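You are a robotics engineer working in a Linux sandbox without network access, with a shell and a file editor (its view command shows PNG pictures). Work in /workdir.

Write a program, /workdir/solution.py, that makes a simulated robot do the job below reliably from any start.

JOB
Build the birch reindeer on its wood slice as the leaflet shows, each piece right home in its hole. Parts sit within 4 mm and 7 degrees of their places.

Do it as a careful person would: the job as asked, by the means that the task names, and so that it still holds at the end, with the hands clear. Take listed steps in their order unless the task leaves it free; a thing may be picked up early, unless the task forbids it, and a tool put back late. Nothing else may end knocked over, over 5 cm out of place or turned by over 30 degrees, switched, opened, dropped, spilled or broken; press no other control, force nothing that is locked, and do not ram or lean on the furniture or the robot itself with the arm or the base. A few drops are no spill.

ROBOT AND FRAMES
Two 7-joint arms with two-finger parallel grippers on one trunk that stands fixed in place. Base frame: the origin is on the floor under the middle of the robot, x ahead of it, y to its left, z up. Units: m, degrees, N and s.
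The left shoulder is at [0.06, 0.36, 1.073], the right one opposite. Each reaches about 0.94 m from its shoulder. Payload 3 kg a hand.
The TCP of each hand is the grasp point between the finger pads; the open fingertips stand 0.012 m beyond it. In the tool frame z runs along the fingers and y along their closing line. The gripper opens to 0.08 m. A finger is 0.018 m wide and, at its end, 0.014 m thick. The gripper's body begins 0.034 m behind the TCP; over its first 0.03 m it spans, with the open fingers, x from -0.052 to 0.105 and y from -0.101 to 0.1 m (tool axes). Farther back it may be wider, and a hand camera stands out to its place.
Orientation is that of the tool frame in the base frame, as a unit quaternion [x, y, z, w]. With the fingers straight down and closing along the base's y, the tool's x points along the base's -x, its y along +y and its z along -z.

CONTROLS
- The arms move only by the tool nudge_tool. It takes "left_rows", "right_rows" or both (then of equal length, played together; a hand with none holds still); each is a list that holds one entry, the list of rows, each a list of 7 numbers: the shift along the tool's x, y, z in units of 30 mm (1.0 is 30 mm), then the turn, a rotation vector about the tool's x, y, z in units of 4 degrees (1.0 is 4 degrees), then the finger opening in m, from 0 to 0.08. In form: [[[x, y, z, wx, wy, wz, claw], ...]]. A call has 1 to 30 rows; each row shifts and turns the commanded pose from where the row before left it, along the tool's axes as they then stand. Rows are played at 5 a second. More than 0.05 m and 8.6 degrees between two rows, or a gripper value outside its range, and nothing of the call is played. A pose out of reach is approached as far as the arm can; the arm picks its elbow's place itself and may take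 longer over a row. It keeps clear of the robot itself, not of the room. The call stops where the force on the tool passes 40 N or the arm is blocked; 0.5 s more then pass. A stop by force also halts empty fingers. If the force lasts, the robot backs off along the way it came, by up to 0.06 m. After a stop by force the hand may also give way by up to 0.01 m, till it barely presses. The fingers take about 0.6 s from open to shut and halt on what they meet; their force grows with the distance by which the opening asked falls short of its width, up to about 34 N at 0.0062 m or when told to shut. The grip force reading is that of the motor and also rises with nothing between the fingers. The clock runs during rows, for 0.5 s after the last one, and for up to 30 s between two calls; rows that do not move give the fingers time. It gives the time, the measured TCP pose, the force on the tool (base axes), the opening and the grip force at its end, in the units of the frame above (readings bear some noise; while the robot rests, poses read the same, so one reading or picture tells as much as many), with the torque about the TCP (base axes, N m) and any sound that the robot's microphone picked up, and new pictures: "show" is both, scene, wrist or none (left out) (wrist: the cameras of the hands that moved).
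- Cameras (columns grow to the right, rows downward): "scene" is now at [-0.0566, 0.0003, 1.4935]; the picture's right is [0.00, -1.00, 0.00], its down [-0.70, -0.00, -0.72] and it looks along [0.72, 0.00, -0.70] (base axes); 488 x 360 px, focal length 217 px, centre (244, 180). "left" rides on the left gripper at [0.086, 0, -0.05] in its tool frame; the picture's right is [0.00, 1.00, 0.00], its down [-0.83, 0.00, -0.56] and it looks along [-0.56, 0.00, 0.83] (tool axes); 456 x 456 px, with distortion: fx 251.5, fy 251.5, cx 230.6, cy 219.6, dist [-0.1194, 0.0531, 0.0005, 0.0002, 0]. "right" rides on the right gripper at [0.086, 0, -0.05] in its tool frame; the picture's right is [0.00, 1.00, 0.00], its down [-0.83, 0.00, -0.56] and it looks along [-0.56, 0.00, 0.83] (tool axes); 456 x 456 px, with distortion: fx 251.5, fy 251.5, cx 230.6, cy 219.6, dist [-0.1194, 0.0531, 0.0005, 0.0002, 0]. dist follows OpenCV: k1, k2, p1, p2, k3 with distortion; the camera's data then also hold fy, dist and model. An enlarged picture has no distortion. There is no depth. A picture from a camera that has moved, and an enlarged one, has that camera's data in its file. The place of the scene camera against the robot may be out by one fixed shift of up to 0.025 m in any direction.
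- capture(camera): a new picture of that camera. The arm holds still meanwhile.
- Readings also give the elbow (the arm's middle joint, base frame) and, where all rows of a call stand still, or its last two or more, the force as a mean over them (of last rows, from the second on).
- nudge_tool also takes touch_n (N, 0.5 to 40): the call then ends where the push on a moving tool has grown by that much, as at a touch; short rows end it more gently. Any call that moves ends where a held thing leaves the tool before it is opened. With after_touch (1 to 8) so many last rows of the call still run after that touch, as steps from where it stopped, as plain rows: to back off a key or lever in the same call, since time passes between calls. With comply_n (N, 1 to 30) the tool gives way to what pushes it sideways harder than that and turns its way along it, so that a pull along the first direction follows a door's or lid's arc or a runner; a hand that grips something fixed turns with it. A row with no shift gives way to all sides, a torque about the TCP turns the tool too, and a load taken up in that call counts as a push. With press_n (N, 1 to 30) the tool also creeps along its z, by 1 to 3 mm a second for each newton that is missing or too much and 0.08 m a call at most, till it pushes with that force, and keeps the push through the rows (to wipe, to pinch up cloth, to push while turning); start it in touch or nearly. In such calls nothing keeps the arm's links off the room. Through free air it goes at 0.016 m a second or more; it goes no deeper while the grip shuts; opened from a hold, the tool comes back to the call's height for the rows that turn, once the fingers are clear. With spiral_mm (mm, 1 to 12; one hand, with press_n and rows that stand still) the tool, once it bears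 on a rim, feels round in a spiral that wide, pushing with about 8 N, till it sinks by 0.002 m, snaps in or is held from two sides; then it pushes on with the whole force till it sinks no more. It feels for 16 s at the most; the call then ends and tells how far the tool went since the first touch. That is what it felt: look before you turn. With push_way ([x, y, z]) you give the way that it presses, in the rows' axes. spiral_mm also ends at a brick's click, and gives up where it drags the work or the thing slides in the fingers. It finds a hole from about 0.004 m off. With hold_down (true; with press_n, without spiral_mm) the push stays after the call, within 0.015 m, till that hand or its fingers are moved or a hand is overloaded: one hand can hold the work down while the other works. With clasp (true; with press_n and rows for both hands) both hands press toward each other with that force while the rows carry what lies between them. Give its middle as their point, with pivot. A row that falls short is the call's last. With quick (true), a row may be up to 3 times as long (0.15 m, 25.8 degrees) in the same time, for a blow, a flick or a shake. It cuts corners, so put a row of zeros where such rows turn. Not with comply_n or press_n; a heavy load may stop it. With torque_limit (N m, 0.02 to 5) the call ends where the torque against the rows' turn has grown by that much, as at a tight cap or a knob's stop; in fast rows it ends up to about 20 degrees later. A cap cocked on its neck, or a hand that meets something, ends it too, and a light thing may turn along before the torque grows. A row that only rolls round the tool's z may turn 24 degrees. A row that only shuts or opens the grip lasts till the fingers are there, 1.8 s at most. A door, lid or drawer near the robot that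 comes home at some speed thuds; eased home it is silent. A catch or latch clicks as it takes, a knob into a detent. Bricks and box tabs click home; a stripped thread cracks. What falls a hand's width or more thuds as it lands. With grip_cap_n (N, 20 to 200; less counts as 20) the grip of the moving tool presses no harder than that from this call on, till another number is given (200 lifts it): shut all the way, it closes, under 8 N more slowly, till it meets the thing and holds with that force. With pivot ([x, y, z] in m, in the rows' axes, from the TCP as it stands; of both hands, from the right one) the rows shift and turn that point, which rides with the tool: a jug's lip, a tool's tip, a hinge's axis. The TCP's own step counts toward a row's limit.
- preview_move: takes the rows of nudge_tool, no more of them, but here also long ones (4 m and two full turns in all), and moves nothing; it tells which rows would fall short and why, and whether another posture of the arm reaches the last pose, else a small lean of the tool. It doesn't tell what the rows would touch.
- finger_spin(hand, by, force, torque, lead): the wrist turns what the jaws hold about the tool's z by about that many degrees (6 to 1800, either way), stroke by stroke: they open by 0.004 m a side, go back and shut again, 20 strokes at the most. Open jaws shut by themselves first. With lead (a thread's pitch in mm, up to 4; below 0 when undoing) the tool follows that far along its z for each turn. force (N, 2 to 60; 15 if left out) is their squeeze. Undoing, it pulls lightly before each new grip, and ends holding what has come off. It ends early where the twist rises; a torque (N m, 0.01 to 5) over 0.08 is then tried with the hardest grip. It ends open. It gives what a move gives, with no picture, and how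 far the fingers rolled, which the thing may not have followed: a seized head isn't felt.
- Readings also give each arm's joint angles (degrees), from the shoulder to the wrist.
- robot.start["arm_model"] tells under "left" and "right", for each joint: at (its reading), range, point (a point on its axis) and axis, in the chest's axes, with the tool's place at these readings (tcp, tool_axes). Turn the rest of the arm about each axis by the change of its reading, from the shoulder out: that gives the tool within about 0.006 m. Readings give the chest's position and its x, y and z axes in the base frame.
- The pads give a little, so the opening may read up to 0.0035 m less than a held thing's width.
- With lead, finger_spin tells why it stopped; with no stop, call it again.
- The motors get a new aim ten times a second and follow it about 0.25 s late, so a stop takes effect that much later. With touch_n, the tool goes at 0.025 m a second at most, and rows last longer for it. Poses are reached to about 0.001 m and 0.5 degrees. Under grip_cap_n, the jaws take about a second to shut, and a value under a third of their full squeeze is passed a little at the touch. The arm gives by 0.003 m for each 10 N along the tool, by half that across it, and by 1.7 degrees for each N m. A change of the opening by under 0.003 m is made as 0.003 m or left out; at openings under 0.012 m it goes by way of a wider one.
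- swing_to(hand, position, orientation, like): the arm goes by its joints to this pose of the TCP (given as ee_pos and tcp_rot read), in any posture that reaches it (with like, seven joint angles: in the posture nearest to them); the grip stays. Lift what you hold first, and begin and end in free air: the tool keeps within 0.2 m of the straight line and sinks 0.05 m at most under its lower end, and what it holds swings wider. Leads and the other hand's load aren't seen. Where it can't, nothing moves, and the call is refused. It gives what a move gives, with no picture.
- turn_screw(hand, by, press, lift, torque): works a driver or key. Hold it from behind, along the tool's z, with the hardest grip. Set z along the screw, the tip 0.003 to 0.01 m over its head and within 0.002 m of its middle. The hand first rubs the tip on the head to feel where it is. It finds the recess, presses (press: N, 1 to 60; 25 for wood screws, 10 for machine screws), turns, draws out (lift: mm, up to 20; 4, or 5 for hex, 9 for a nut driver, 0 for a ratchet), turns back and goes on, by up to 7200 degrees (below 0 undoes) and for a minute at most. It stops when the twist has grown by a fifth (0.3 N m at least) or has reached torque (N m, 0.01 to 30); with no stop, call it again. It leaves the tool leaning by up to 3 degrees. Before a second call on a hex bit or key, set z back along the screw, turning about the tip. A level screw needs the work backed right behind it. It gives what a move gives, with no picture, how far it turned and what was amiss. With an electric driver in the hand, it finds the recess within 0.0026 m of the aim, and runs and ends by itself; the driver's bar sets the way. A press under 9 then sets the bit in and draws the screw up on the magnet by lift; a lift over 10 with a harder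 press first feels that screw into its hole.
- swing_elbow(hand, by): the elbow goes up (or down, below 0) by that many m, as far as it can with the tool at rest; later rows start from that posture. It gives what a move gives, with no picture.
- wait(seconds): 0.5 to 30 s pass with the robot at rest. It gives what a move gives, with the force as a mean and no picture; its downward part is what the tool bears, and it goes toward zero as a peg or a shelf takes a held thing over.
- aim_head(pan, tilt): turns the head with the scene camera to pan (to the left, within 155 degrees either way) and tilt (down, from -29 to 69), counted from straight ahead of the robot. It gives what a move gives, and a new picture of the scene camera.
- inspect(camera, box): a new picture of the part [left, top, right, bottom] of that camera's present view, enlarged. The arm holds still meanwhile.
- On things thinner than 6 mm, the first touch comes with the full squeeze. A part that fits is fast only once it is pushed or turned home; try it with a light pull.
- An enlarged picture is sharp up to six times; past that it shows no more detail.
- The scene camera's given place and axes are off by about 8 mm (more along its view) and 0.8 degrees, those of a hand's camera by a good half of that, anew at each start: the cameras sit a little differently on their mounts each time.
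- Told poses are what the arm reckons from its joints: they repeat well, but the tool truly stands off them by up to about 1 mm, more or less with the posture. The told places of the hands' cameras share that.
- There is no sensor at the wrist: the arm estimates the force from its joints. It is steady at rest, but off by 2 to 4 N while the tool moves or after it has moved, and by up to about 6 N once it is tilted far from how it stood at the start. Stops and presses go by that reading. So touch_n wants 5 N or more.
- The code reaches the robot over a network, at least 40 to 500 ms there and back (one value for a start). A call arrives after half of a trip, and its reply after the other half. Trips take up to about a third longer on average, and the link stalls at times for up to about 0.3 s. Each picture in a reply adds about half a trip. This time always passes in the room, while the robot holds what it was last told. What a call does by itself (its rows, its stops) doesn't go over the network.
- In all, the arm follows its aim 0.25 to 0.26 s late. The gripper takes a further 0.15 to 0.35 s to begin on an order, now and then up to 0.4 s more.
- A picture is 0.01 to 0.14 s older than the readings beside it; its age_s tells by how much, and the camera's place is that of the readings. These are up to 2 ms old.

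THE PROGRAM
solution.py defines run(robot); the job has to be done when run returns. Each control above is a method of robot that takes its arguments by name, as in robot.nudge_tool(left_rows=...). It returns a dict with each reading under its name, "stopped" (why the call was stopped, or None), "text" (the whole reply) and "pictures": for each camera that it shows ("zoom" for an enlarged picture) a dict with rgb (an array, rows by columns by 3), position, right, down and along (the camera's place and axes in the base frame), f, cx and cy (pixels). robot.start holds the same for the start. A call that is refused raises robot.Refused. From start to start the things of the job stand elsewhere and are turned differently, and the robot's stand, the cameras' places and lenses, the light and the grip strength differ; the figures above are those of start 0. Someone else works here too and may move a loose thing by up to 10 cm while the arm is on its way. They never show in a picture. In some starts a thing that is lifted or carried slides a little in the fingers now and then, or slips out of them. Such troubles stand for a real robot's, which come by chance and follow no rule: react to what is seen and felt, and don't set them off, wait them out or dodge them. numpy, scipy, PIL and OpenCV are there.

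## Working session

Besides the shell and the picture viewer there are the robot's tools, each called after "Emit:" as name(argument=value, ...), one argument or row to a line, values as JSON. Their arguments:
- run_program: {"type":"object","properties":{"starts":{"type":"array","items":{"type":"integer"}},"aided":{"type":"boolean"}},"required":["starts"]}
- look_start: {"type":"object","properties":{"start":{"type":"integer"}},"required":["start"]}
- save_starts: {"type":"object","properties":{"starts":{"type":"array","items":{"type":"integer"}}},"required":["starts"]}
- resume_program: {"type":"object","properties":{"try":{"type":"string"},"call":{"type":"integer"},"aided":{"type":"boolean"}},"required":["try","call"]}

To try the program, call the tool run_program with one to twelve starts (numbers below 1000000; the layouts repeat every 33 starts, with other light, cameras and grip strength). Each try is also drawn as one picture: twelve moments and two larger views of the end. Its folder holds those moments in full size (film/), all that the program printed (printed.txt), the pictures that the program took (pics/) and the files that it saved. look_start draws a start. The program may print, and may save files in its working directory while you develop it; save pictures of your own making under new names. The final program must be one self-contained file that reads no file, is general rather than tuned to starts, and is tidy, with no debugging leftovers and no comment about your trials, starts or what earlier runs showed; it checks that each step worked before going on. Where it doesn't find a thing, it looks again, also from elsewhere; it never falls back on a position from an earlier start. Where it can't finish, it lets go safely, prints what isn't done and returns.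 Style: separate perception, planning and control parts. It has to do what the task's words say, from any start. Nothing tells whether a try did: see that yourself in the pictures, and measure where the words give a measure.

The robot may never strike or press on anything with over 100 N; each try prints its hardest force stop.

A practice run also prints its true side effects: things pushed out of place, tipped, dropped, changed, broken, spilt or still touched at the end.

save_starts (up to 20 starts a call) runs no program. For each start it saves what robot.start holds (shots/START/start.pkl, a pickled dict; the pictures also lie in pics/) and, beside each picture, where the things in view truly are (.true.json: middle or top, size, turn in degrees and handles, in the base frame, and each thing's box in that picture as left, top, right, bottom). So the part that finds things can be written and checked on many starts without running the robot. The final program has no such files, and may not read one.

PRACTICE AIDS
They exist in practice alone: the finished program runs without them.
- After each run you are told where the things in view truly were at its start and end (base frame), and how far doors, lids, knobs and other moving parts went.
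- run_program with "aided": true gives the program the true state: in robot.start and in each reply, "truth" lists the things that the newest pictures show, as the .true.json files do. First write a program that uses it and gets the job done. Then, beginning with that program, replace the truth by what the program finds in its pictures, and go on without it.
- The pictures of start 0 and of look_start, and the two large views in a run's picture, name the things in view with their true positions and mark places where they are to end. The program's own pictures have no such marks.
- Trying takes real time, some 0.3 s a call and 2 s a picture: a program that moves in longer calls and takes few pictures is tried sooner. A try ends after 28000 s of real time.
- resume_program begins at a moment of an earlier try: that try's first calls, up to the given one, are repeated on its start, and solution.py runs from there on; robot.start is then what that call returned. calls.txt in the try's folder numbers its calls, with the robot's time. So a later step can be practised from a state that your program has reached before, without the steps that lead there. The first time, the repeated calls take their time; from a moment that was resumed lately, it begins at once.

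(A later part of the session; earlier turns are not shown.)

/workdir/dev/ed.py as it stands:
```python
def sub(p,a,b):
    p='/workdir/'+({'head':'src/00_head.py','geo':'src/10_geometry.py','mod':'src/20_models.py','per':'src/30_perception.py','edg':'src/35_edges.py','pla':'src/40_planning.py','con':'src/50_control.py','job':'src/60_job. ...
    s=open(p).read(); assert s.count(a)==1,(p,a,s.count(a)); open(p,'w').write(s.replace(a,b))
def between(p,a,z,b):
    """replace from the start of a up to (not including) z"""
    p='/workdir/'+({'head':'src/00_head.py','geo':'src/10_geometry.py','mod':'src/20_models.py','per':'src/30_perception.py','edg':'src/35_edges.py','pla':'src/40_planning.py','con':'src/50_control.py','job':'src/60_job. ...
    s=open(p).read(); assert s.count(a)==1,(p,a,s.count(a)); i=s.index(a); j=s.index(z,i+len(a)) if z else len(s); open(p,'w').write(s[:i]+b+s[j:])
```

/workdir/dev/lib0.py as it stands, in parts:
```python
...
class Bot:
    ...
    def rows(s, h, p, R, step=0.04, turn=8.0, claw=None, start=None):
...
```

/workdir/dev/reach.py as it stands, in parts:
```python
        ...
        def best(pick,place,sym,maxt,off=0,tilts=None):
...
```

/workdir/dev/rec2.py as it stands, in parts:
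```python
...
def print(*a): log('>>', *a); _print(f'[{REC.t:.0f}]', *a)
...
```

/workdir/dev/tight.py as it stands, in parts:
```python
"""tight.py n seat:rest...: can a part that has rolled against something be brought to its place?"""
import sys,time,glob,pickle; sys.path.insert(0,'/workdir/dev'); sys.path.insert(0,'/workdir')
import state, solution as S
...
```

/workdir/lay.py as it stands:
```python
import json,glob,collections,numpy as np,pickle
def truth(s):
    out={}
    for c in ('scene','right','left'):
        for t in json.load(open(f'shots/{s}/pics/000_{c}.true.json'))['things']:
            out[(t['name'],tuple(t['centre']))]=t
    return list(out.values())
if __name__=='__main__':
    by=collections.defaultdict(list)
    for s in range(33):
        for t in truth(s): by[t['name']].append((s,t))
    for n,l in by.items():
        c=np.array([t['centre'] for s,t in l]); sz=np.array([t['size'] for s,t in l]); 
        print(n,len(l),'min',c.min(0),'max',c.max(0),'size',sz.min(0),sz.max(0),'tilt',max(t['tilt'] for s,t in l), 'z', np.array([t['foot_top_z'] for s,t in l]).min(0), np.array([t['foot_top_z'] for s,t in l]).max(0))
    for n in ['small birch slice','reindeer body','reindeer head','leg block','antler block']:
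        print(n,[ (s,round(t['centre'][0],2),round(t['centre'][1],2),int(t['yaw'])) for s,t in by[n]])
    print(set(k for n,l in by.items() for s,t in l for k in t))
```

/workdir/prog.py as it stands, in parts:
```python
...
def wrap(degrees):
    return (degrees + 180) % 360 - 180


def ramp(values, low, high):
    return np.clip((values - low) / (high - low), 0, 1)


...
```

```bash
cd /workdir; export OMP_NUM_THREADS=1; ./build.sh dev; cat dev/mockall.sh; (bash dev/mockall.sh 19 21 > /tmp/mock.txt 2>&1 &); awk 'length>130{print FILENAME":"FNR": "length}' src/*.py; python - <<'EOF'
import ast,re,collections
s=open('/workdir/prog.py').read(); t=ast.parse(s)
names=[n.name for n in ast.walk(t) if isinstance(n,(ast.FunctionDef,ast.ClassDef))]+[x.id for n in t.body if isinstance(n,ast.Assign) for tg in n.targets for x in ast.walk(tg) if isinstance(x,ast.Name)]+[a.asname or a.name for n in t.body if isinstance(n,(ast.Import,ast.ImportFrom)) for a in n.names]
print('used once:',[n for n in set(names) if len(re.findall(r'\b'+re.escape(n)+r'\b',s))<2])
print([l for l in s.split('\n') if re.search(r'\b(trial|start \d|debug|TODO|pickle|open\()',l)])
for f in ast.walk(t):
    if isinstance(f,ast.FunctionDef):
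        st={n.id for n in ast.walk(f) if isinstance(n,ast.Name) and isinstance(n.ctx,ast.Store)}|{a.arg for a in f.args.args}; ld={n.id for n in ast.walk(f) if isinstance(n,ast.Name) and isinstance(n.ctx,ast.Load)}
        if st-ld-{'_','self'}: print(f.name,st-ld-{'_','self'})
EOF
cat src/30_perception.py
```

```text
#!/bin/bash
cd /workdir; export OMP_NUM_THREADS=1; cp solution.py /tmp/mocksol.py; : > /tmp/all.txt
printf '%s\n' "$@" | xargs -P 2 -I{} sh -c 'python dev/mock.py {} >> /tmp/all.txt 2>&1'
grep -v -E "few samples|every piece|no route .* visit" /tmp/all.txt | cut -c1-110 | awk '/^==/{printf "%s%s ", $2, $4; next} !s[$2$3$4$5$6$7$8$9]++{print "\n" $0}'
used once: ['run', 'wrap', '__post_init__']
['        trial, effort, hemmed_in = replace(world, slice=Thing(SLICE, pose), built={}, loose=list(world.loose)), 0.0, []', '                plans = [(plan_transfer(trial, t, trial.place_of(seat)).cost, t) for t in trial.loose if t.kind is seat.kind]', '                trial.loose = [t for t in trial.loose if t is not part and t.kind is not LEG]', '            trial.built[seat] = trial.place_of(seat)']


# ======================================================================================
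# Perception
# ======================================================================================

@dataclass(eq=False)
class View:
    """An undistorted picture from a hand's camera, and how that hand stood."""
    image: np.ndarray
    focal: float
    centre: np.ndarray
    tool: np.ndarray
    mount: np.ndarray
    hand_solids: list       # what there is of the robot's hands and their loads

    @property
    def camera(self):
        return self.tool @ self.mount

    @property
    def eye(self):
        return self.camera[:3, 3]

    def shifted(self, offset):
        return replace(self, tool=moved(self.tool, offset))

    def project(self, points):
        """Pixels and depths of points."""
        p = apply(inverse(self.camera), points)
        depth = np.maximum(p[..., 2], 1e-3)
        return p[..., :2] / depth[..., None] * self.focal + self.centre, depth

    def inside(self, pixels, margin=0):
        return ((pixels >= margin) & (pixels < np.array(self.image.shape[1::-1]) - 1 - margin)).all(-1)

    def framing(self, point, radius):
        """The focal length and centre of an enlargement that shows so much around a point."""
        pixel, depth = self.project(point)
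        zoom = np.clip(len(self.image) * depth / (2 * radius * self.focal), 1, 6)
        return self.focal * zoom, (self.centre - pixel) * zoom + len(self.image) / 2

    def covered(self, solids, margin):
        """The pixels that show these solids, or lie within a margin of them."""
        mask = np.zeros(self.image.shape[:2], np.uint8)
        for solid in solids:
            pixels, depth = self.project(solid.surface(10 * MM))
            if (depth > 0.01).any():
                cv2.fillConvexPoly(mask, cv2.convexHull(pixels[depth > 0.01].astype(np.int32)), 1)
        return cv2.dilate(mask, np.ones((2 * margin + 1,) * 2, np.uint8)) > 0


# ---------- the whole table, by colour ----------

def redness(colours):
    return ramp(np.log(colours + 4) @ np.float32([0.5, -1, 0.5]), 0.15, 0.35)


def colour_shares(image):
    """How far each pixel is of each colour class, judged against the table, which is the bluest thing."""
    image = cv2.GaussianBlur(image, (0, 0), 0.7)
    logs = np.log(image + 4)
    warmth = logs[..., 0] - logs[..., 2]
    warmth = warmth - np.median(warmth[warmth < np.percentile(warmth, 5) + 0.2])
    light = logs.mean(-1)
    dip = cv2.morphologyEx(light, cv2.MORPH_BLACKHAT, cv2.getStructuringElement(cv2.MORPH_ELLIPSE, (27, 27)))
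    overexposed = ramp(image[..., 0], 235, 253)
    solid, red = ramp(warmth + 0.2 * overexposed, 0.16, 0.32), redness(image)
    pale, bark = (solid * (1 - red) * (1 - ramp(warmth, *limits)) for limits in ((0.76, 0.9), (0.59, 0.69)))
    dark = ramp(dip + 0.15 * ramp(warmth, 0.4, 0.7), 0.2, 0.5) * ramp(warmth, 0.1, 0.25) * (1 - red)
    return np.stack([pale, bark, red * solid, dark, solid])


class Template:
    """Points at which a thing in a given rest shows its colour, lacks it, and has dark marks."""

    def __init__(self, kind, rest, colour):
        self.kind, self.rest, self.colour = kind, rest, colour
        low, high = apply(rest, kind.points).min(0), apply(rest, kind.points).max(0)
        floor = 22 * MM if kind in BLOCKS and rest is kind.rests[0] else 0.5 * MM
        box_low = np.maximum(low - 5 * MM, (-1, -1, floor))
        local = apply(inverse(rest), np.random.default_rng(0).uniform(box_low, high + 5 * MM, (40000, 3)))
        depth = kind.distance(local)
        core = kind.solids[0].distance(local) if kind in PINS else depth
        inside, outside = (core < -0.8 * MM) & (core > -4 * MM), (depth > 2 * MM) & (depth < 5 * MM)
        eyes = [apply(inverse(rest) @ turn(Z, a), (400, 0, 900)) for a in range(0, 360, 45)]
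        outside &= sum(~hidden(eye, local - unit(eye), kind.solids) for eye in eyes) >= 3
        if kind is COLLAR:
            radial = np.hypot(local[:, 0], local[:, 1])
            inside, outside = inside & (radial > 10 * MM), outside | ((radial < 4 * MM) & (depth < 0))
        self.inside, self.outside = spread(local[inside], 90), spread(local[outside], 90)
        spots = np.array(kind.spots).reshape(-1, 3) * MM
        self.spots = spots[apply(rest, spots)[:, 2] > high[2] - 8 * MM]
        self.anchor = apply(rest, np.array((11, 0, 27)) * MM if kind is ANTLER else np.zeros(3))
        self.round = kind.spins and abs(rest[2, 2]) > 0.99
        self.half_width = 2.5 * MM if kind is ANTLER else (high - low)[:2].min() / 2
        self.reach = 2 * MM + 0.05 * (high - low)[:2]


class Survey:
    """What a set of wide views shows of the table. Things are sought only at points that pass a given test."""

    def __init__(self, views, table, worth_a_look):
        self.views, self.table, self.worth_a_look = views, table, worth_a_look
        self.shares = [colour_shares(v.image) for v in views]
        self.blind = [v.covered(v.hand_solids, 12) for v in views]
        self.random = np.random.default_rng(0)
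        self.bases = []         # the slice and the blocks, once they are found

    def without(self, things, margin):
        """The same views, but for the pixels that show these things or lie within a margin of them."""
        rest, solids = copy.copy(self), [s for t in things for s in t.solids]
        rest.blind = [mask | view.covered(solids, margin) for view, mask in zip(self.views, self.blind)]
        return rest

    def sample(self, points, colour):
        """Over the views that show each point: the mean and the least share of a colour, and the least
        share of anything but table. All are nan where no view shows the point."""
        total, count = np.zeros((2,) + points.shape[:-1], np.float32)
        least, solid = np.ones((2,) + points.shape[:-1], np.float32)
        for view, shares, mask in zip(self.views, self.shares, self.blind):
            pixels, _ = view.project(points)
            seen = view.inside(pixels)
            u, v = (pixels[seen] + 0.5).astype(int).T
            seen[seen] = shown = ~mask[v, u]
            u, v = u[shown], v[shown]
            total[seen] += shares[colour][v, u]
            count[seen] += 1
            least[seen] = np.minimum(least[seen], shares[colour][v, u])
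            solid[seen] = np.minimum(solid[seen], shares[NOT_TABLE][v, u])
        return np.where(count > 0, [total / np.maximum(count, 1), least, solid], np.nan)

    def grid(self, spacing, height):
        (x0, x1), (y0, y1) = WORKSPACE
        return np.stack(np.meshgrid(np.arange(x0, x1, spacing), np.arange(y0, y1, spacing), self.table + height,
                                    indexing="ij"), -1)[:, :, 0]

    def level(self, points):
        """How far above the table the ground is under these points."""
        feet = points * (1, 1, 0) + (self.table + 10 * MM) * Z
        return np.max([np.zeros(len(points))] + [(t.solids[0].distance(feet) < 0) * t.kind.rests[0][2, 3] for t in self.bases], 0)

    def score(self, template, poses):
        """How well a thing at each of these poses agrees with the views, from 0 to a little over 1."""
        def at(points):
            return points @ poses[:, :3, :3].transpose(0, 2, 1) + poses[:, None, :3, 3]

        mean, _, solid = self.sample(at(template.inside), template.colour)
        inside = np.nan_to_num(mean * (0.4 + 0.6 * solid), nan=0.3).mean(1)
        outside = np.nan_to_num(self.sample(at(template.outside), template.colour)[1], nan=0.5).mean(1)
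        score = inside * (1 - outside)
        if len(template.spots):
            score *= 0.8 + 0.3 * np.nan_to_num(self.sample(at(template.spots), DARK)[0]).mean(1)
        return score

    def seeds(self, template, level):
        """Poses worth a try: the middles of patches of the right colour and breadth, at all headings."""
        spacing = 2 * MM if template.half_width < 16 * MM else 4 * MM
        grid = self.grid(spacing, level + template.anchor[2])
        mean, _, solid = self.sample(grid, template.colour)
        patch = (mean > (0.35 if level else 0.55)) & (solid > 0.3)
        if template.kind is not ANTLER:
            holes, count = ndimage.label(~patch)
            small = ndimage.sum_labels(~patch, holes, np.arange(count + 1)) * spacing ** 2 < 900 * MM ** 2
            patch |= small[holes]
        breadth = ndimage.distance_transform_edt(patch) * spacing
        ridge = breadth >= ndimage.maximum_filter(breadth, 3) - 0.3 * spacing
        places = grid[ridge & (breadth > 0.5 * template.half_width) & (breadth < 1.4 * template.half_width + 10 * MM)]
        places = places[self.worth_a_look(places) & ((self.level(places) > 0) == (level > 0))]
        headings = [0] if template.round else range(0, 360, 12) if template.kind.grips else range(0, 180, 6)
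        poses = np.array([turn(Z, a) @ moved(template.rest, -template.anchor) for a in headings])
        poses = np.repeat(poses[None], len(places), 0)
        poses[..., :3, 3] += places[:, None]
        return poses.reshape(-1, 4, 4)

    def polish(self, template, pose, free):
        """Climbs to the best score near a pose. A free thing may also lean, at a price, with its lowest point on the ground."""
        reach = np.array([*template.reach, 0, 0.15 * free, 0.15 * free, 0.12 * (not template.round)])
        points, axes = template.kind.points, pose[:3, :3] @ template.rest[:3, :3].T
        for scale in (1, 1, 1, 0.7, 0.5, 0.3, 0.2) * (1 + free):
            steps = self.random.normal(size=(40, 6)) * reach * scale
            steps[0] = 0
            steps[1::2, 3:5] = 0
            steps[2::4, 5] *= 0.2
            poses = nudged(pose, steps, axes)
            if free:
                middles = poses[:, :3, :3] @ points.mean(0) + poses[:, :3, 3]
                poses[:, 2, 3] = self.table + self.level(middles) - (poses[:, 2, :3] @ points.T).min(1)
            scores = self.score(template, poses) - 0.15 * np.linalg.norm(poses[:, 2, :3] - template.rest[2, :3], axis=1)
            pose = poses[scores.argmax()]
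        return scores.max(), pose

    def candidates(self, template, level=0.0, free=False):
        poses = self.seeds(template, level)
        found = []
        if len(poses):
            scores = self.score(template, poses)
            while len(found) < 6 * template.kind.count + 8 and scores.max() > 0.2:
                best = poses[scores.argmax()]
                found.append((*self.polish(template, best, free), template))
                near = np.linalg.norm(poses[:, :3, 3] - best[:3, 3], axis=1) < 14 * MM
                scores[near & (poses[:, :3, 0] @ best[:3, 0] > 0.5)] = 0
        return found

    def find(self, wanted, known=(), refuted=()):
        """Looks for so many things of each kind, in their usual rests first; they may not overlap known ones. What is
        like a refuted one counts for less, and so does what would stand in a block that is not there."""
        things = []

        def missing(kind):
            return wanted[kind] - sum(t.kind is kind for t in things)

        def discounted(score, pose, template):
            thing = Thing(template.kind, pose)
            doubts = sum(t.kind is thing.kind and t.kind.apart(t.pose, pose) < 12 * MM for t in refuted)
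            if thing.kind in BLOCKS and template.rest is thing.kind.rests[0]:
                doubts += 2 * (not any(t.kind is BLOCKS[thing.kind] and t.solids[0].distance(thing.tip) < 0 for t in things))
            likely = 0.4 + 0.6 * self.worth_a_look(apply(pose, template.inside)).mean()
            return score * likely * 0.7 ** doubts, pose, template

        def accept(found, least):
            for score, pose, template in sorted(itertools.starmap(discounted, found), key=lambda f: -f[0]):
                core = apply(pose, template.inside)
                overlap = max([np.mean(t.kind.distance(apply(inverse(t.pose), core)) < 0) for t in [*known, *things]] + [0])
                if score > least and missing(template.kind) and overlap < 0.2:
                    things.append(Thing(template.kind, template.kind.tidied(pose)))

        usual = [c for kind in wanted if missing(kind) for c in self.candidates(template_of(kind, 0))]
        for least in (0.8, 0.62, 0.62):
            accept(usual, least)
        unexplained = self.without([t for t in [*known, *things] if t.kind.grips], 1)
        unexplained.bases = [t for t in [*known, *things] if not t.kind.grips]
        fallen = [(score - 0.05, pose, template) for kind in wanted if missing(kind) and kind.grips
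                  for rest in range(kind in BLOCKS, len(kind.rests)) for level in (0, 22 * MM)
                  for score, pose, template in unexplained.candidates(template_of(kind, rest, level), level, True)]
        accept(usual + fallen, 0.25)
        return things

    def clutter(self, things):
        """Points over all else that stands on the table, as high as the views leave room for it.
        What stands at the back are the leaflets, and they lean away."""
        rest, grid = self.without(things, 5), self.grid(6 * MM, 0)
        standing = ndimage.binary_opening(rest.sample(grid + 6 * MM * Z, NOT_TABLE)[1] > 0.4, np.ones((2, 2)))
        depth = np.cumsum(standing & (grid[..., 0] > 0.74), 0) * 6 * MM
        leaning = ndimage.binary_propagation(standing & (grid[..., 0] > 0.85), mask=standing & (grid[..., 0] > 0.8))
        ceiling = np.where(leaning, 20 * MM + depth / np.tan(np.radians(LEAFLET_LEAN)), TALLEST)
        points = [np.zeros((0, 3))]
        for height in np.arange(0.01, TALLEST, 0.01):
            rim = standing & ~ndimage.binary_erosion(standing)
            under = standing.copy()
            standing &= height < ceiling
            standing[standing] = ~(rest.sample(grid[standing] + height * Z, NOT_TABLE)[1] < 0.4)
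            points.append(grid[rim | (under & ~standing)] + height * Z)
        return np.concatenate(points + [grid[standing][::3] + TALLEST * Z])


@functools.cache
def template_of(kind, rest, level=0.0):
    """On the slice only its bark tells a pale thing. An antler that lies on the table is no darker than the table."""
    colour = BARK if level and kind.colour == PALE else NOT_TABLE if kind is ANTLER and rest and not level else kind.colour
    return Template(kind, kind.rests[rest], colour)
```

```bash
cd /workdir; grep -n "\bnear\b *=\|\bnear\[\|\[near\|wrap(" src/*.py dev/mock.py | grep -v _wrap | cut -c1-150; sed -n 1,250p src/35_edges.py
```

```text
src/10_geometry.py:85:def wrap(degrees):
src/30_perception.py:201:                near = np.linalg.norm(poses[:, :3, 3] - best[:3, 3], axis=1) < 14 * MM
src/30_perception.py:202:                scores[near & (poses[:, :3, 0] @ best[:3, 0] > 0.5)] = 0
src/35_edges.py:107:        near = best[:, None] + np.arange(-3, 4)
src/35_edges.py:110:        return (rise * steps[near]).sum(1) / rise.sum(1), strength[rows, best] * (merit.max(1) > 0)


# ---------- one thing, by its edges ----------

@dataclass
class Leeway:
    """How far a thing may be from its expected pose: along and about three axes, in mm and degrees."""
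    shifts: tuple
    turns: tuple
    axes: np.ndarray = field(default_factory=lambda: np.eye(3))

    @property
    def sigma(self):
        return np.r_[np.array(self.shifts) * MM, np.radians(self.turns)]

    def about(self, pose):
        return Leeway(self.shifts, self.turns, pose[:3, :3])

    def strayed(self, guess, pose):
        turned = Rotation.from_matrix(pose[:3, :3] @ guess[:3, :3].T).as_rotvec()
        return np.r_[(pose[:3, 3] - guess[:3, 3]) @ self.axes, turned @ self.axes]


UNTUNED_LEEWAY = Leeway((6, 6, 5), (0.8, 0.8, 4))
STANDING_LEEWAY = Leeway((5, 5, 0.7), (0.8, 0.8, 6))
FALLEN_LEEWAY = Leeway((5, 5, 2.5), (7, 7, 8))
ROLLING_LEEWAY = Leeway((4, 4, 0.7), (10, 0.8, 6))              # of a log on its round back, with x along it
SHANK_LEEWAY = Leeway((0.4, 0.4, 0.4), (3, 3, 4))
GUIDE_LEEWAY = Leeway((3, 3, 0.4), (0.25, 0.25, 3))
WOBBLE_LEEWAY = Leeway((2.5, 2.5, 1.5), (3, 2, 4))              # of the head on its neck, in its own axes
LOAD_LEEWAY = Leeway((3, 0.4, 3), (0.8, 5, 1.2))                # in the tool's axes
ROLLED_LEEWAY = Leeway((3, 0.4, 3), (3, 5, 3))                  # of a pin or a log that was taken up fallen over
SLID_LEEWAY = Leeway((6, 0.4, 6), (2.5, 7, 2.5))
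PASSING_LEEWAY = Leeway((0.8, 1.2, 0.8), (0.6, 0.7, 0.8))
SEATED_LEEWAY = Leeway((1.5, 1.5, 4), (1.2, 1.2, 4))            # in the seat's axes
STILL_LEEWAY = Leeway((0.4, 0.4, 0.4), (0.2, 0.2, 0.2))         # of what has not moved
ARMS_LEEWAY = Leeway((1.5, 1.5, 1.5), (0.25, 0.25, 0.25))       # between what the two arms reckon


@dataclass
class Sighting:
    pose: np.ndarray
    support: float          # the share of its visible edges that the pictures bear out
    samples: int            # how many edge samples were visible

    @property
    def evidence(self):
        """For choosing between poses that show more and less of a thing."""
        return self.samples * (self.support - 0.4)

    def out_of(self, expected):
        """The same, counted against at least so many samples: slipping out of sight bears nothing out."""
        samples = max(self.samples, expected)
        return Sighting(self.pose, self.support * (self.samples + 4) / (samples + 4), samples)


class EdgeFinder:
    """Compares the edges of known shapes with one view."""

    def __init__(self, view, blockers):
        self.view = view
        self.blockers = [s.grown(0.7 * MM) for s in view.hand_solids + blockers]

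    def image(self):
        return cv2.GaussianBlur(self.view.image, (0, 0), 0.7)

    def visible_edge(self, kind, pose):
        edge = placed_edge(pose, kind.outline(pose, self.view.eye))
        pixels, _ = self.view.project(edge[:, 0])
        ends, _ = self.view.project(edge[:, 0] + 0.1 * MM * unit(edge[:, 1]))
        length, inside = np.linalg.norm(ends - pixels, axis=1), self.view.inside(pixels, 4)
        return edge[inside & (length > 0.15 * length[inside].max(initial=0))
                    & ~hidden(self.view.eye, edge[:, 0], self.blockers, 0)]

    def in_picture(self, edge):
        """Pixels, pixel sizes and normals of edge samples; a normal points away from the dark side."""
        pixels, depth = self.view.project(edge[:, 0])
        normal = unit(self.view.project(edge[:, 0] + 0.1 * MM * edge[:, 1])[0] - pixels)[:, ::-1] * [1, -1]
        darker = self.view.project(edge[:, 0] + 0.1 * MM * edge[:, 2])[0] - pixels
        return pixels, depth / self.view.focal, normal * np.where((normal * darker).sum(1) > 0, -1, 1)[:, None]

    def slopes(self, edge, pivot, axes):
        """How far each edge sample moves across itself as the thing shifts, and turns about the pivot."""
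        pixels, _, normal = self.in_picture(edge)
        rays = (pixels - self.view.centre) / self.view.focal
        across = np.c_[normal, -(normal * rays).sum(1)] @ self.view.camera[:3, :3].T
        return np.c_[across @ axes, np.cross(edge[:, 0] - pivot, across) @ axes]

    def nearest_edges(self, pixels, normal, signed, reach):
        """For each sample, the offset along its normal to the likeliest edge, and that edge's strength."""
        stride = max(1.0, reach / 12)
        steps = np.arange(-int(reach / stride) - 5, int(reach / stride) + 6) * stride
        profile = 0
        for side in (-2.0, 0.0, 2.0):
            at = pixels[:, None] + steps[:, None] * normal[:, None] + side * (normal[:, ::-1] * [1, -1])[:, None]
            profile = profile + cv2.remap(self.image, at.astype(np.float32), None, cv2.INTER_LINEAR,
                                          borderMode=cv2.BORDER_REPLICATE) / 3
        slope = ndimage.gaussian_filter1d(profile, 1.2, axis=1, order=1)
        relative = slope / (ndimage.uniform_filter1d(profile, 9, axis=1) + 8)
        light = relative.mean(-1)
        tint = np.linalg.norm(relative - light[..., None], axis=-1)
        strength = np.where(signed[:, None], np.maximum(light, 0), np.hypot(light, 2.5 * tint))
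        peak = (strength >= ndimage.maximum_filter1d(strength, 3, axis=1)) & (np.abs(steps) <= reach)
        merit = np.sqrt(np.minimum(strength, 0.25)) * np.exp(-0.5 * (steps / (0.8 * reach)) ** 2) * peak
        best, rows = np.clip(merit.argmax(1), 3, len(steps) - 4), np.arange(len(pixels))
        near = best[:, None] + np.arange(-3, 4)
        rise = (slope[rows[:, None], near] * unit(slope[rows, best])[:, None]).sum(-1)
        rise = np.maximum(rise - 0.55 * rise.max(1, keepdims=True), 0) + 1e-9
        return (rise * steps[near]).sum(1) / rise.sum(1), strength[rows, best] * (merit.max(1) > 0)

    def matches(self, kind, pose, axes, reach):
        """A row for each visible edge sample: its slopes, the way to its match, how clear that is, the pixel size."""
        edge = self.visible_edge(kind, pose)
        if not len(edge):
            return np.zeros((0, 9))
        pixels, size, normal = self.in_picture(edge)
        offset, strength = self.nearest_edges(pixels, normal, edge[:, 2].any(1), max(4.0, reach / size.mean()))
        return np.c_[self.slopes(edge, pose[:3, 3], axes), offset * size, ramp(strength, 0.008, 0.03), size]

    def colours(self, kind, pose):
        """What the picture shows where the main body of a thing would be seen."""
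        body = kind.solids[0].at(pose)
        points = body.surface(3 * MM)
        points = points[~hidden(self.view.eye, points, self.blockers + [body])]
        pixels, _ = self.view.project(points)
        u, v = (pixels[self.view.inside(pixels)] + 0.5).astype(int).T
        return self.image[v, u]

    def rater(self, kind, guess):
        """A function that tells, for poses near the guess, how well each edge sample lies on a strong edge."""
        edge = spread(self.visible_edge(kind, guess), 130)
        if not len(edge):
            return lambda poses: np.zeros((len(poses), 0))
        _, size, normal = self.in_picture(edge)
        blur = max(1.0, 0.6 * MM / size.mean())
        logs = np.log(cv2.GaussianBlur(self.image, (0, 0), blur) + 8)
        logs = 2.5 * logs - 1.5 * logs.mean(-1, keepdims=True)
        dv, du = np.gradient(logs * blur, axis=(0, 1))
        tensor = np.stack([(du * du).mean(-1), 2 * (du * dv).mean(-1), (dv * dv).mean(-1)], -1)
        form = np.c_[normal[:, 0] ** 2, normal[:, 0] * normal[:, 1], normal[:, 1] ** 2]
        local = apply(inverse(guess), edge[:, 0])

        def rate(poses):
            pixels, _ = self.view.project(local @ poses[:, :3, :3].transpose(0, 2, 1) + poses[:, None, :3, 3])
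            u, v = np.clip(pixels + 0.5, 0, np.array(self.image.shape[1::-1]) - 1).astype(int).transpose(2, 0, 1)
            there = tensor[v, u]
            across, whole = (there * form).sum(-1), there[..., 0] + there[..., 2]
            return np.maximum(2 * across / (whole + 1e-9) - 1, 0) ** 2 * np.sqrt(whole / (whole + 0.07 ** 2))

        return rate


def pull(rows, reach, strayed, sigma):
    """The step that brings matched edge samples onto their edges, against the prior. Doubtful matches count less."""
    slopes, (wanted, found, size) = rows[:, :-3], rows[:, -3:].T
    scale, step = np.maximum(reach / 3.5, 0.6 * size), np.zeros(len(sigma))
    for _ in range(5):
        weight = found / (1 + ((wanted - slopes @ step) / scale) ** 2) ** 1.5 / edge_noise(size) ** 2
        step = np.linalg.solve(slopes.T @ (weight[:, None] * slopes) + np.diag(sigma ** -2),
                               slopes.T @ (weight * wanted) - strayed / sigma ** 2)
    return step


def fit(finders, kind, pose, guess, leeway):
    """Pulls a pose onto the nearest edges of the views, held back by the guess and its leeway."""
    for reach in np.array((1.6, 1.1, 0.7, 0.5, 0.5)) * MM:
        rows = np.concatenate([finder.matches(kind, pose, leeway.axes, reach) for finder in finders])
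        step = pull(rows, reach, leeway.strayed(guess, pose), leeway.sigma)
        pose = nudged(pose, step[None], leeway.axes)[0]
    wanted, found, size = rows[:, 6:].T
    miss = np.abs(wanted - rows[:, :6] @ step) / np.maximum(0.25 * MM, size)
    return Sighting(pose, np.sum(found * (1 - ramp(miss, 0.7, 1.3))) / (len(rows) + 4), len(rows))


def fit_together(own, errors, subjects):
    """Refines the poses of things that both hands see, along with the error, for each of the other hand's views, in
    where that hand reckons it is. Each subject is a thing, its leeway, and what may hide it. Gives poses and errors."""
    poses, others, errors = [thing.pose for thing, _, _ in subjects], list(errors), np.array(list(errors.values()))
    sigma = np.concatenate([leeway.sigma for _, leeway, _ in subjects] + [ARMS_LEEWAY.sigma[:3] / 2] * len(others))
    for reach in np.array((1.1, 1.1, 0.7, 0.5, 0.5)) * MM:
        views, blocks = [own] + [view.shifted(error) for view, error in zip(others, errors)], []
        for (k, (thing, leeway, blockers)), (j, view) in itertools.product(enumerate(subjects), enumerate(views)):
            rows = EdgeFinder(view, blockers).matches(thing.kind, poses[k], leeway.axes, reach)
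            blocks.append(np.c_[np.kron(np.eye(len(subjects))[k], rows[:, :6]),
                                np.kron(np.eye(len(views))[j, 1:], -rows[:, :3] @ leeway.axes.T), rows[:, 6:]])
        strayed = [leeway.strayed(thing.pose, pose) for (thing, leeway, _), pose in zip(subjects, poses)]
        step = pull(np.concatenate(blocks), reach, np.concatenate(strayed + list(errors)), sigma)
        poses = [nudged(poses[k], step[None, 6 * k:6 * k + 6], leeway.axes)[0] for k, (_, leeway, _) in enumerate(subjects)]
        errors = errors + step[6 * len(subjects):].reshape(-1, 3)
    return poses, dict(zip(others, errors))


def edge_noise(pixel_size):
    return np.hypot(0.3 * MM, 0.6 * pixel_size)


def likely_poses(finders, kind, guess, leeway, count):
    """A few distinct poses within the leeway whose edges lie on strong edges of the views."""
    raters = [finder.rater(kind, guess) for finder in finders]
    random, sigma = np.random.default_rng(0), leeway.sigma

    def ranked(steps):
        rates = np.concatenate([rate(nudged(guess, steps, leeway.axes)) for rate in raters], 1)
        return steps[np.argsort(0.004 * ((steps / sigma) ** 2).sum(1) - rates.sum(1) / max(1, rates.shape[1]))]

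    steps = random.normal(size=(2500, 6)) * sigma
    fine = np.minimum(sigma, np.r_[[1.2 * MM] * 3, [1.5 * MM / kind.size] * 3])
    for scale in (1.0, 0.5):
        steps = ranked(steps)[:60]
        steps = np.concatenate([steps, np.repeat(steps, 12, 0) + random.normal(size=(720, 6)) * fine * scale])
    chosen = []
    for pose in nudged(guess, ranked(steps), leeway.axes):
        if len(chosen) < count and all(kind.apart(pose, other) > 2.5 * MM for other in chosen):
            chosen.append(pose)
    return chosen


def measure(finders, kind, guess, leeway):
    """The best sighting of a thing of this kind near the guess."""
    expected = int(0.75 * sum(len(finder.visible_edge(kind, guess)) for finder in finders))
    starts = [guess] + likely_poses(finders, kind, guess, leeway, 3)
    sightings = [fit(finders, kind, start, guess, leeway).out_of(expected) for start in starts]
    seen = max(sightings, key=lambda s: s.support - 0.004 * kind.apart(s.pose, guess) / MM)
    if kind.colour == RED:
        red = redness(np.concatenate([finder.colours(kind, seen.pose) for finder in finders]))
        seen.support *= ramp((red.sum() + 1) / (len(red) + 1), 0.15, 0.45)
    return seen


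def measure_turned(finders, kind, guess, leeway, axis):
    """The same for a thing that may have been turned by any angle about the z of a frame."""
    seen = measure(finders, kind, guess, leeway)
    if seen.support > 0.55:
        return seen
    others = [measure(finders, kind, axis @ turn(Z, a) @ inverse(axis) @ guess, leeway) for a in range(9, 360, 9)]
    return max([seen] + others, key=lambda s: s.support - 0.0003 * gap(s.pose, guess)[1])


def measure_strayed(finders, kind, guess, leeway):
    """The same for a standing thing that may be well beyond its leeway: tries again from around the guess, and
    in turn from the best place so far with another heading."""
    seen = measure(finders, kind, guess, leeway)
    steps = np.random.default_rng(0).normal(size=(16, 6)) * leeway.sigma * (1.5, 1.5, 1.5, 0, 0, 2.5)
    for k, start in enumerate(nudged(guess, steps)):
        if seen.support < 0.7:
            start = start if k % 2 else frame(start[:3, :3], seen.pose[:3, 3])
            seen = max(seen, measure(finders, kind, start, leeway), key=lambda s: s.support)
    return seen
```

```bash
cd /workdir; export OMP_NUM_THREADS=1; for i in $(seq 56); do pgrep -f dev/mock.py >/dev/null || break; sleep 10; done; cat /tmp/mock.txt; echo; tail -n 12 /tmp/all.txt | cut -c1-160; pgrep -f dev/mock.py | wc -l; grep -n "wrap" dev/mock.py | head -3
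```

```text
21:952s 19:946s 
== 21: sim 952s cpu 72s calls 718 pics 132
 562.9    ?? no route right visit 0
 562.9    ?? no route right visit 1
 952.2 >> The reindeer is built, and every piece was seen in its place.
== 19: sim 946s cpu 73s calls 711 pics 132
 534.2    ?? no route right visit 0
 783.7    ?? no route right visit 1
 946.2 >> The reindeer is built, and every piece was seen in its place.
0
```

```bash
cd /workdir; export OMP_NUM_THREADS=1; cat > /tmp/e.py <<'EOF'
import sys,re; sys.path.insert(0,'/workdir/dev')
from ed import *
between('geo','def wrap(degrees):','def ramp(','')
sub('per','near = np.linalg.norm(poses','close = np.linalg.norm(poses'); sub('per','scores[near & ','scores[close & ')
sub('edg','near = best[:, None]','around = best[:, None]'); sub('edg','slope[rows[:, None], near]','slope[rows[:, None], around]'); sub('edg','steps[near]','steps[around]')
p='/workdir/src/40_planning.py'; s=open(p).read(); open(p,'w').write(re.sub(r'\btrial\b','draft',s))
EOF
python /tmp/e.py; ./build.sh dev; python dev/mock.py 24 | tail -3 | cut -c1-120; ./build.sh; python -c "import solution"; cmp solution.py prog.py; grep -c "development only" solution.py; wc -l solution.py; cp solution.py /tmp/final_v1.py
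```

```text
 732.0    ?? no route left visit 1
 869.0    ?? no route left park 2
 898.5 >> The reindeer is built, and every piece was seen in its place.
0
2669 solution.py
```

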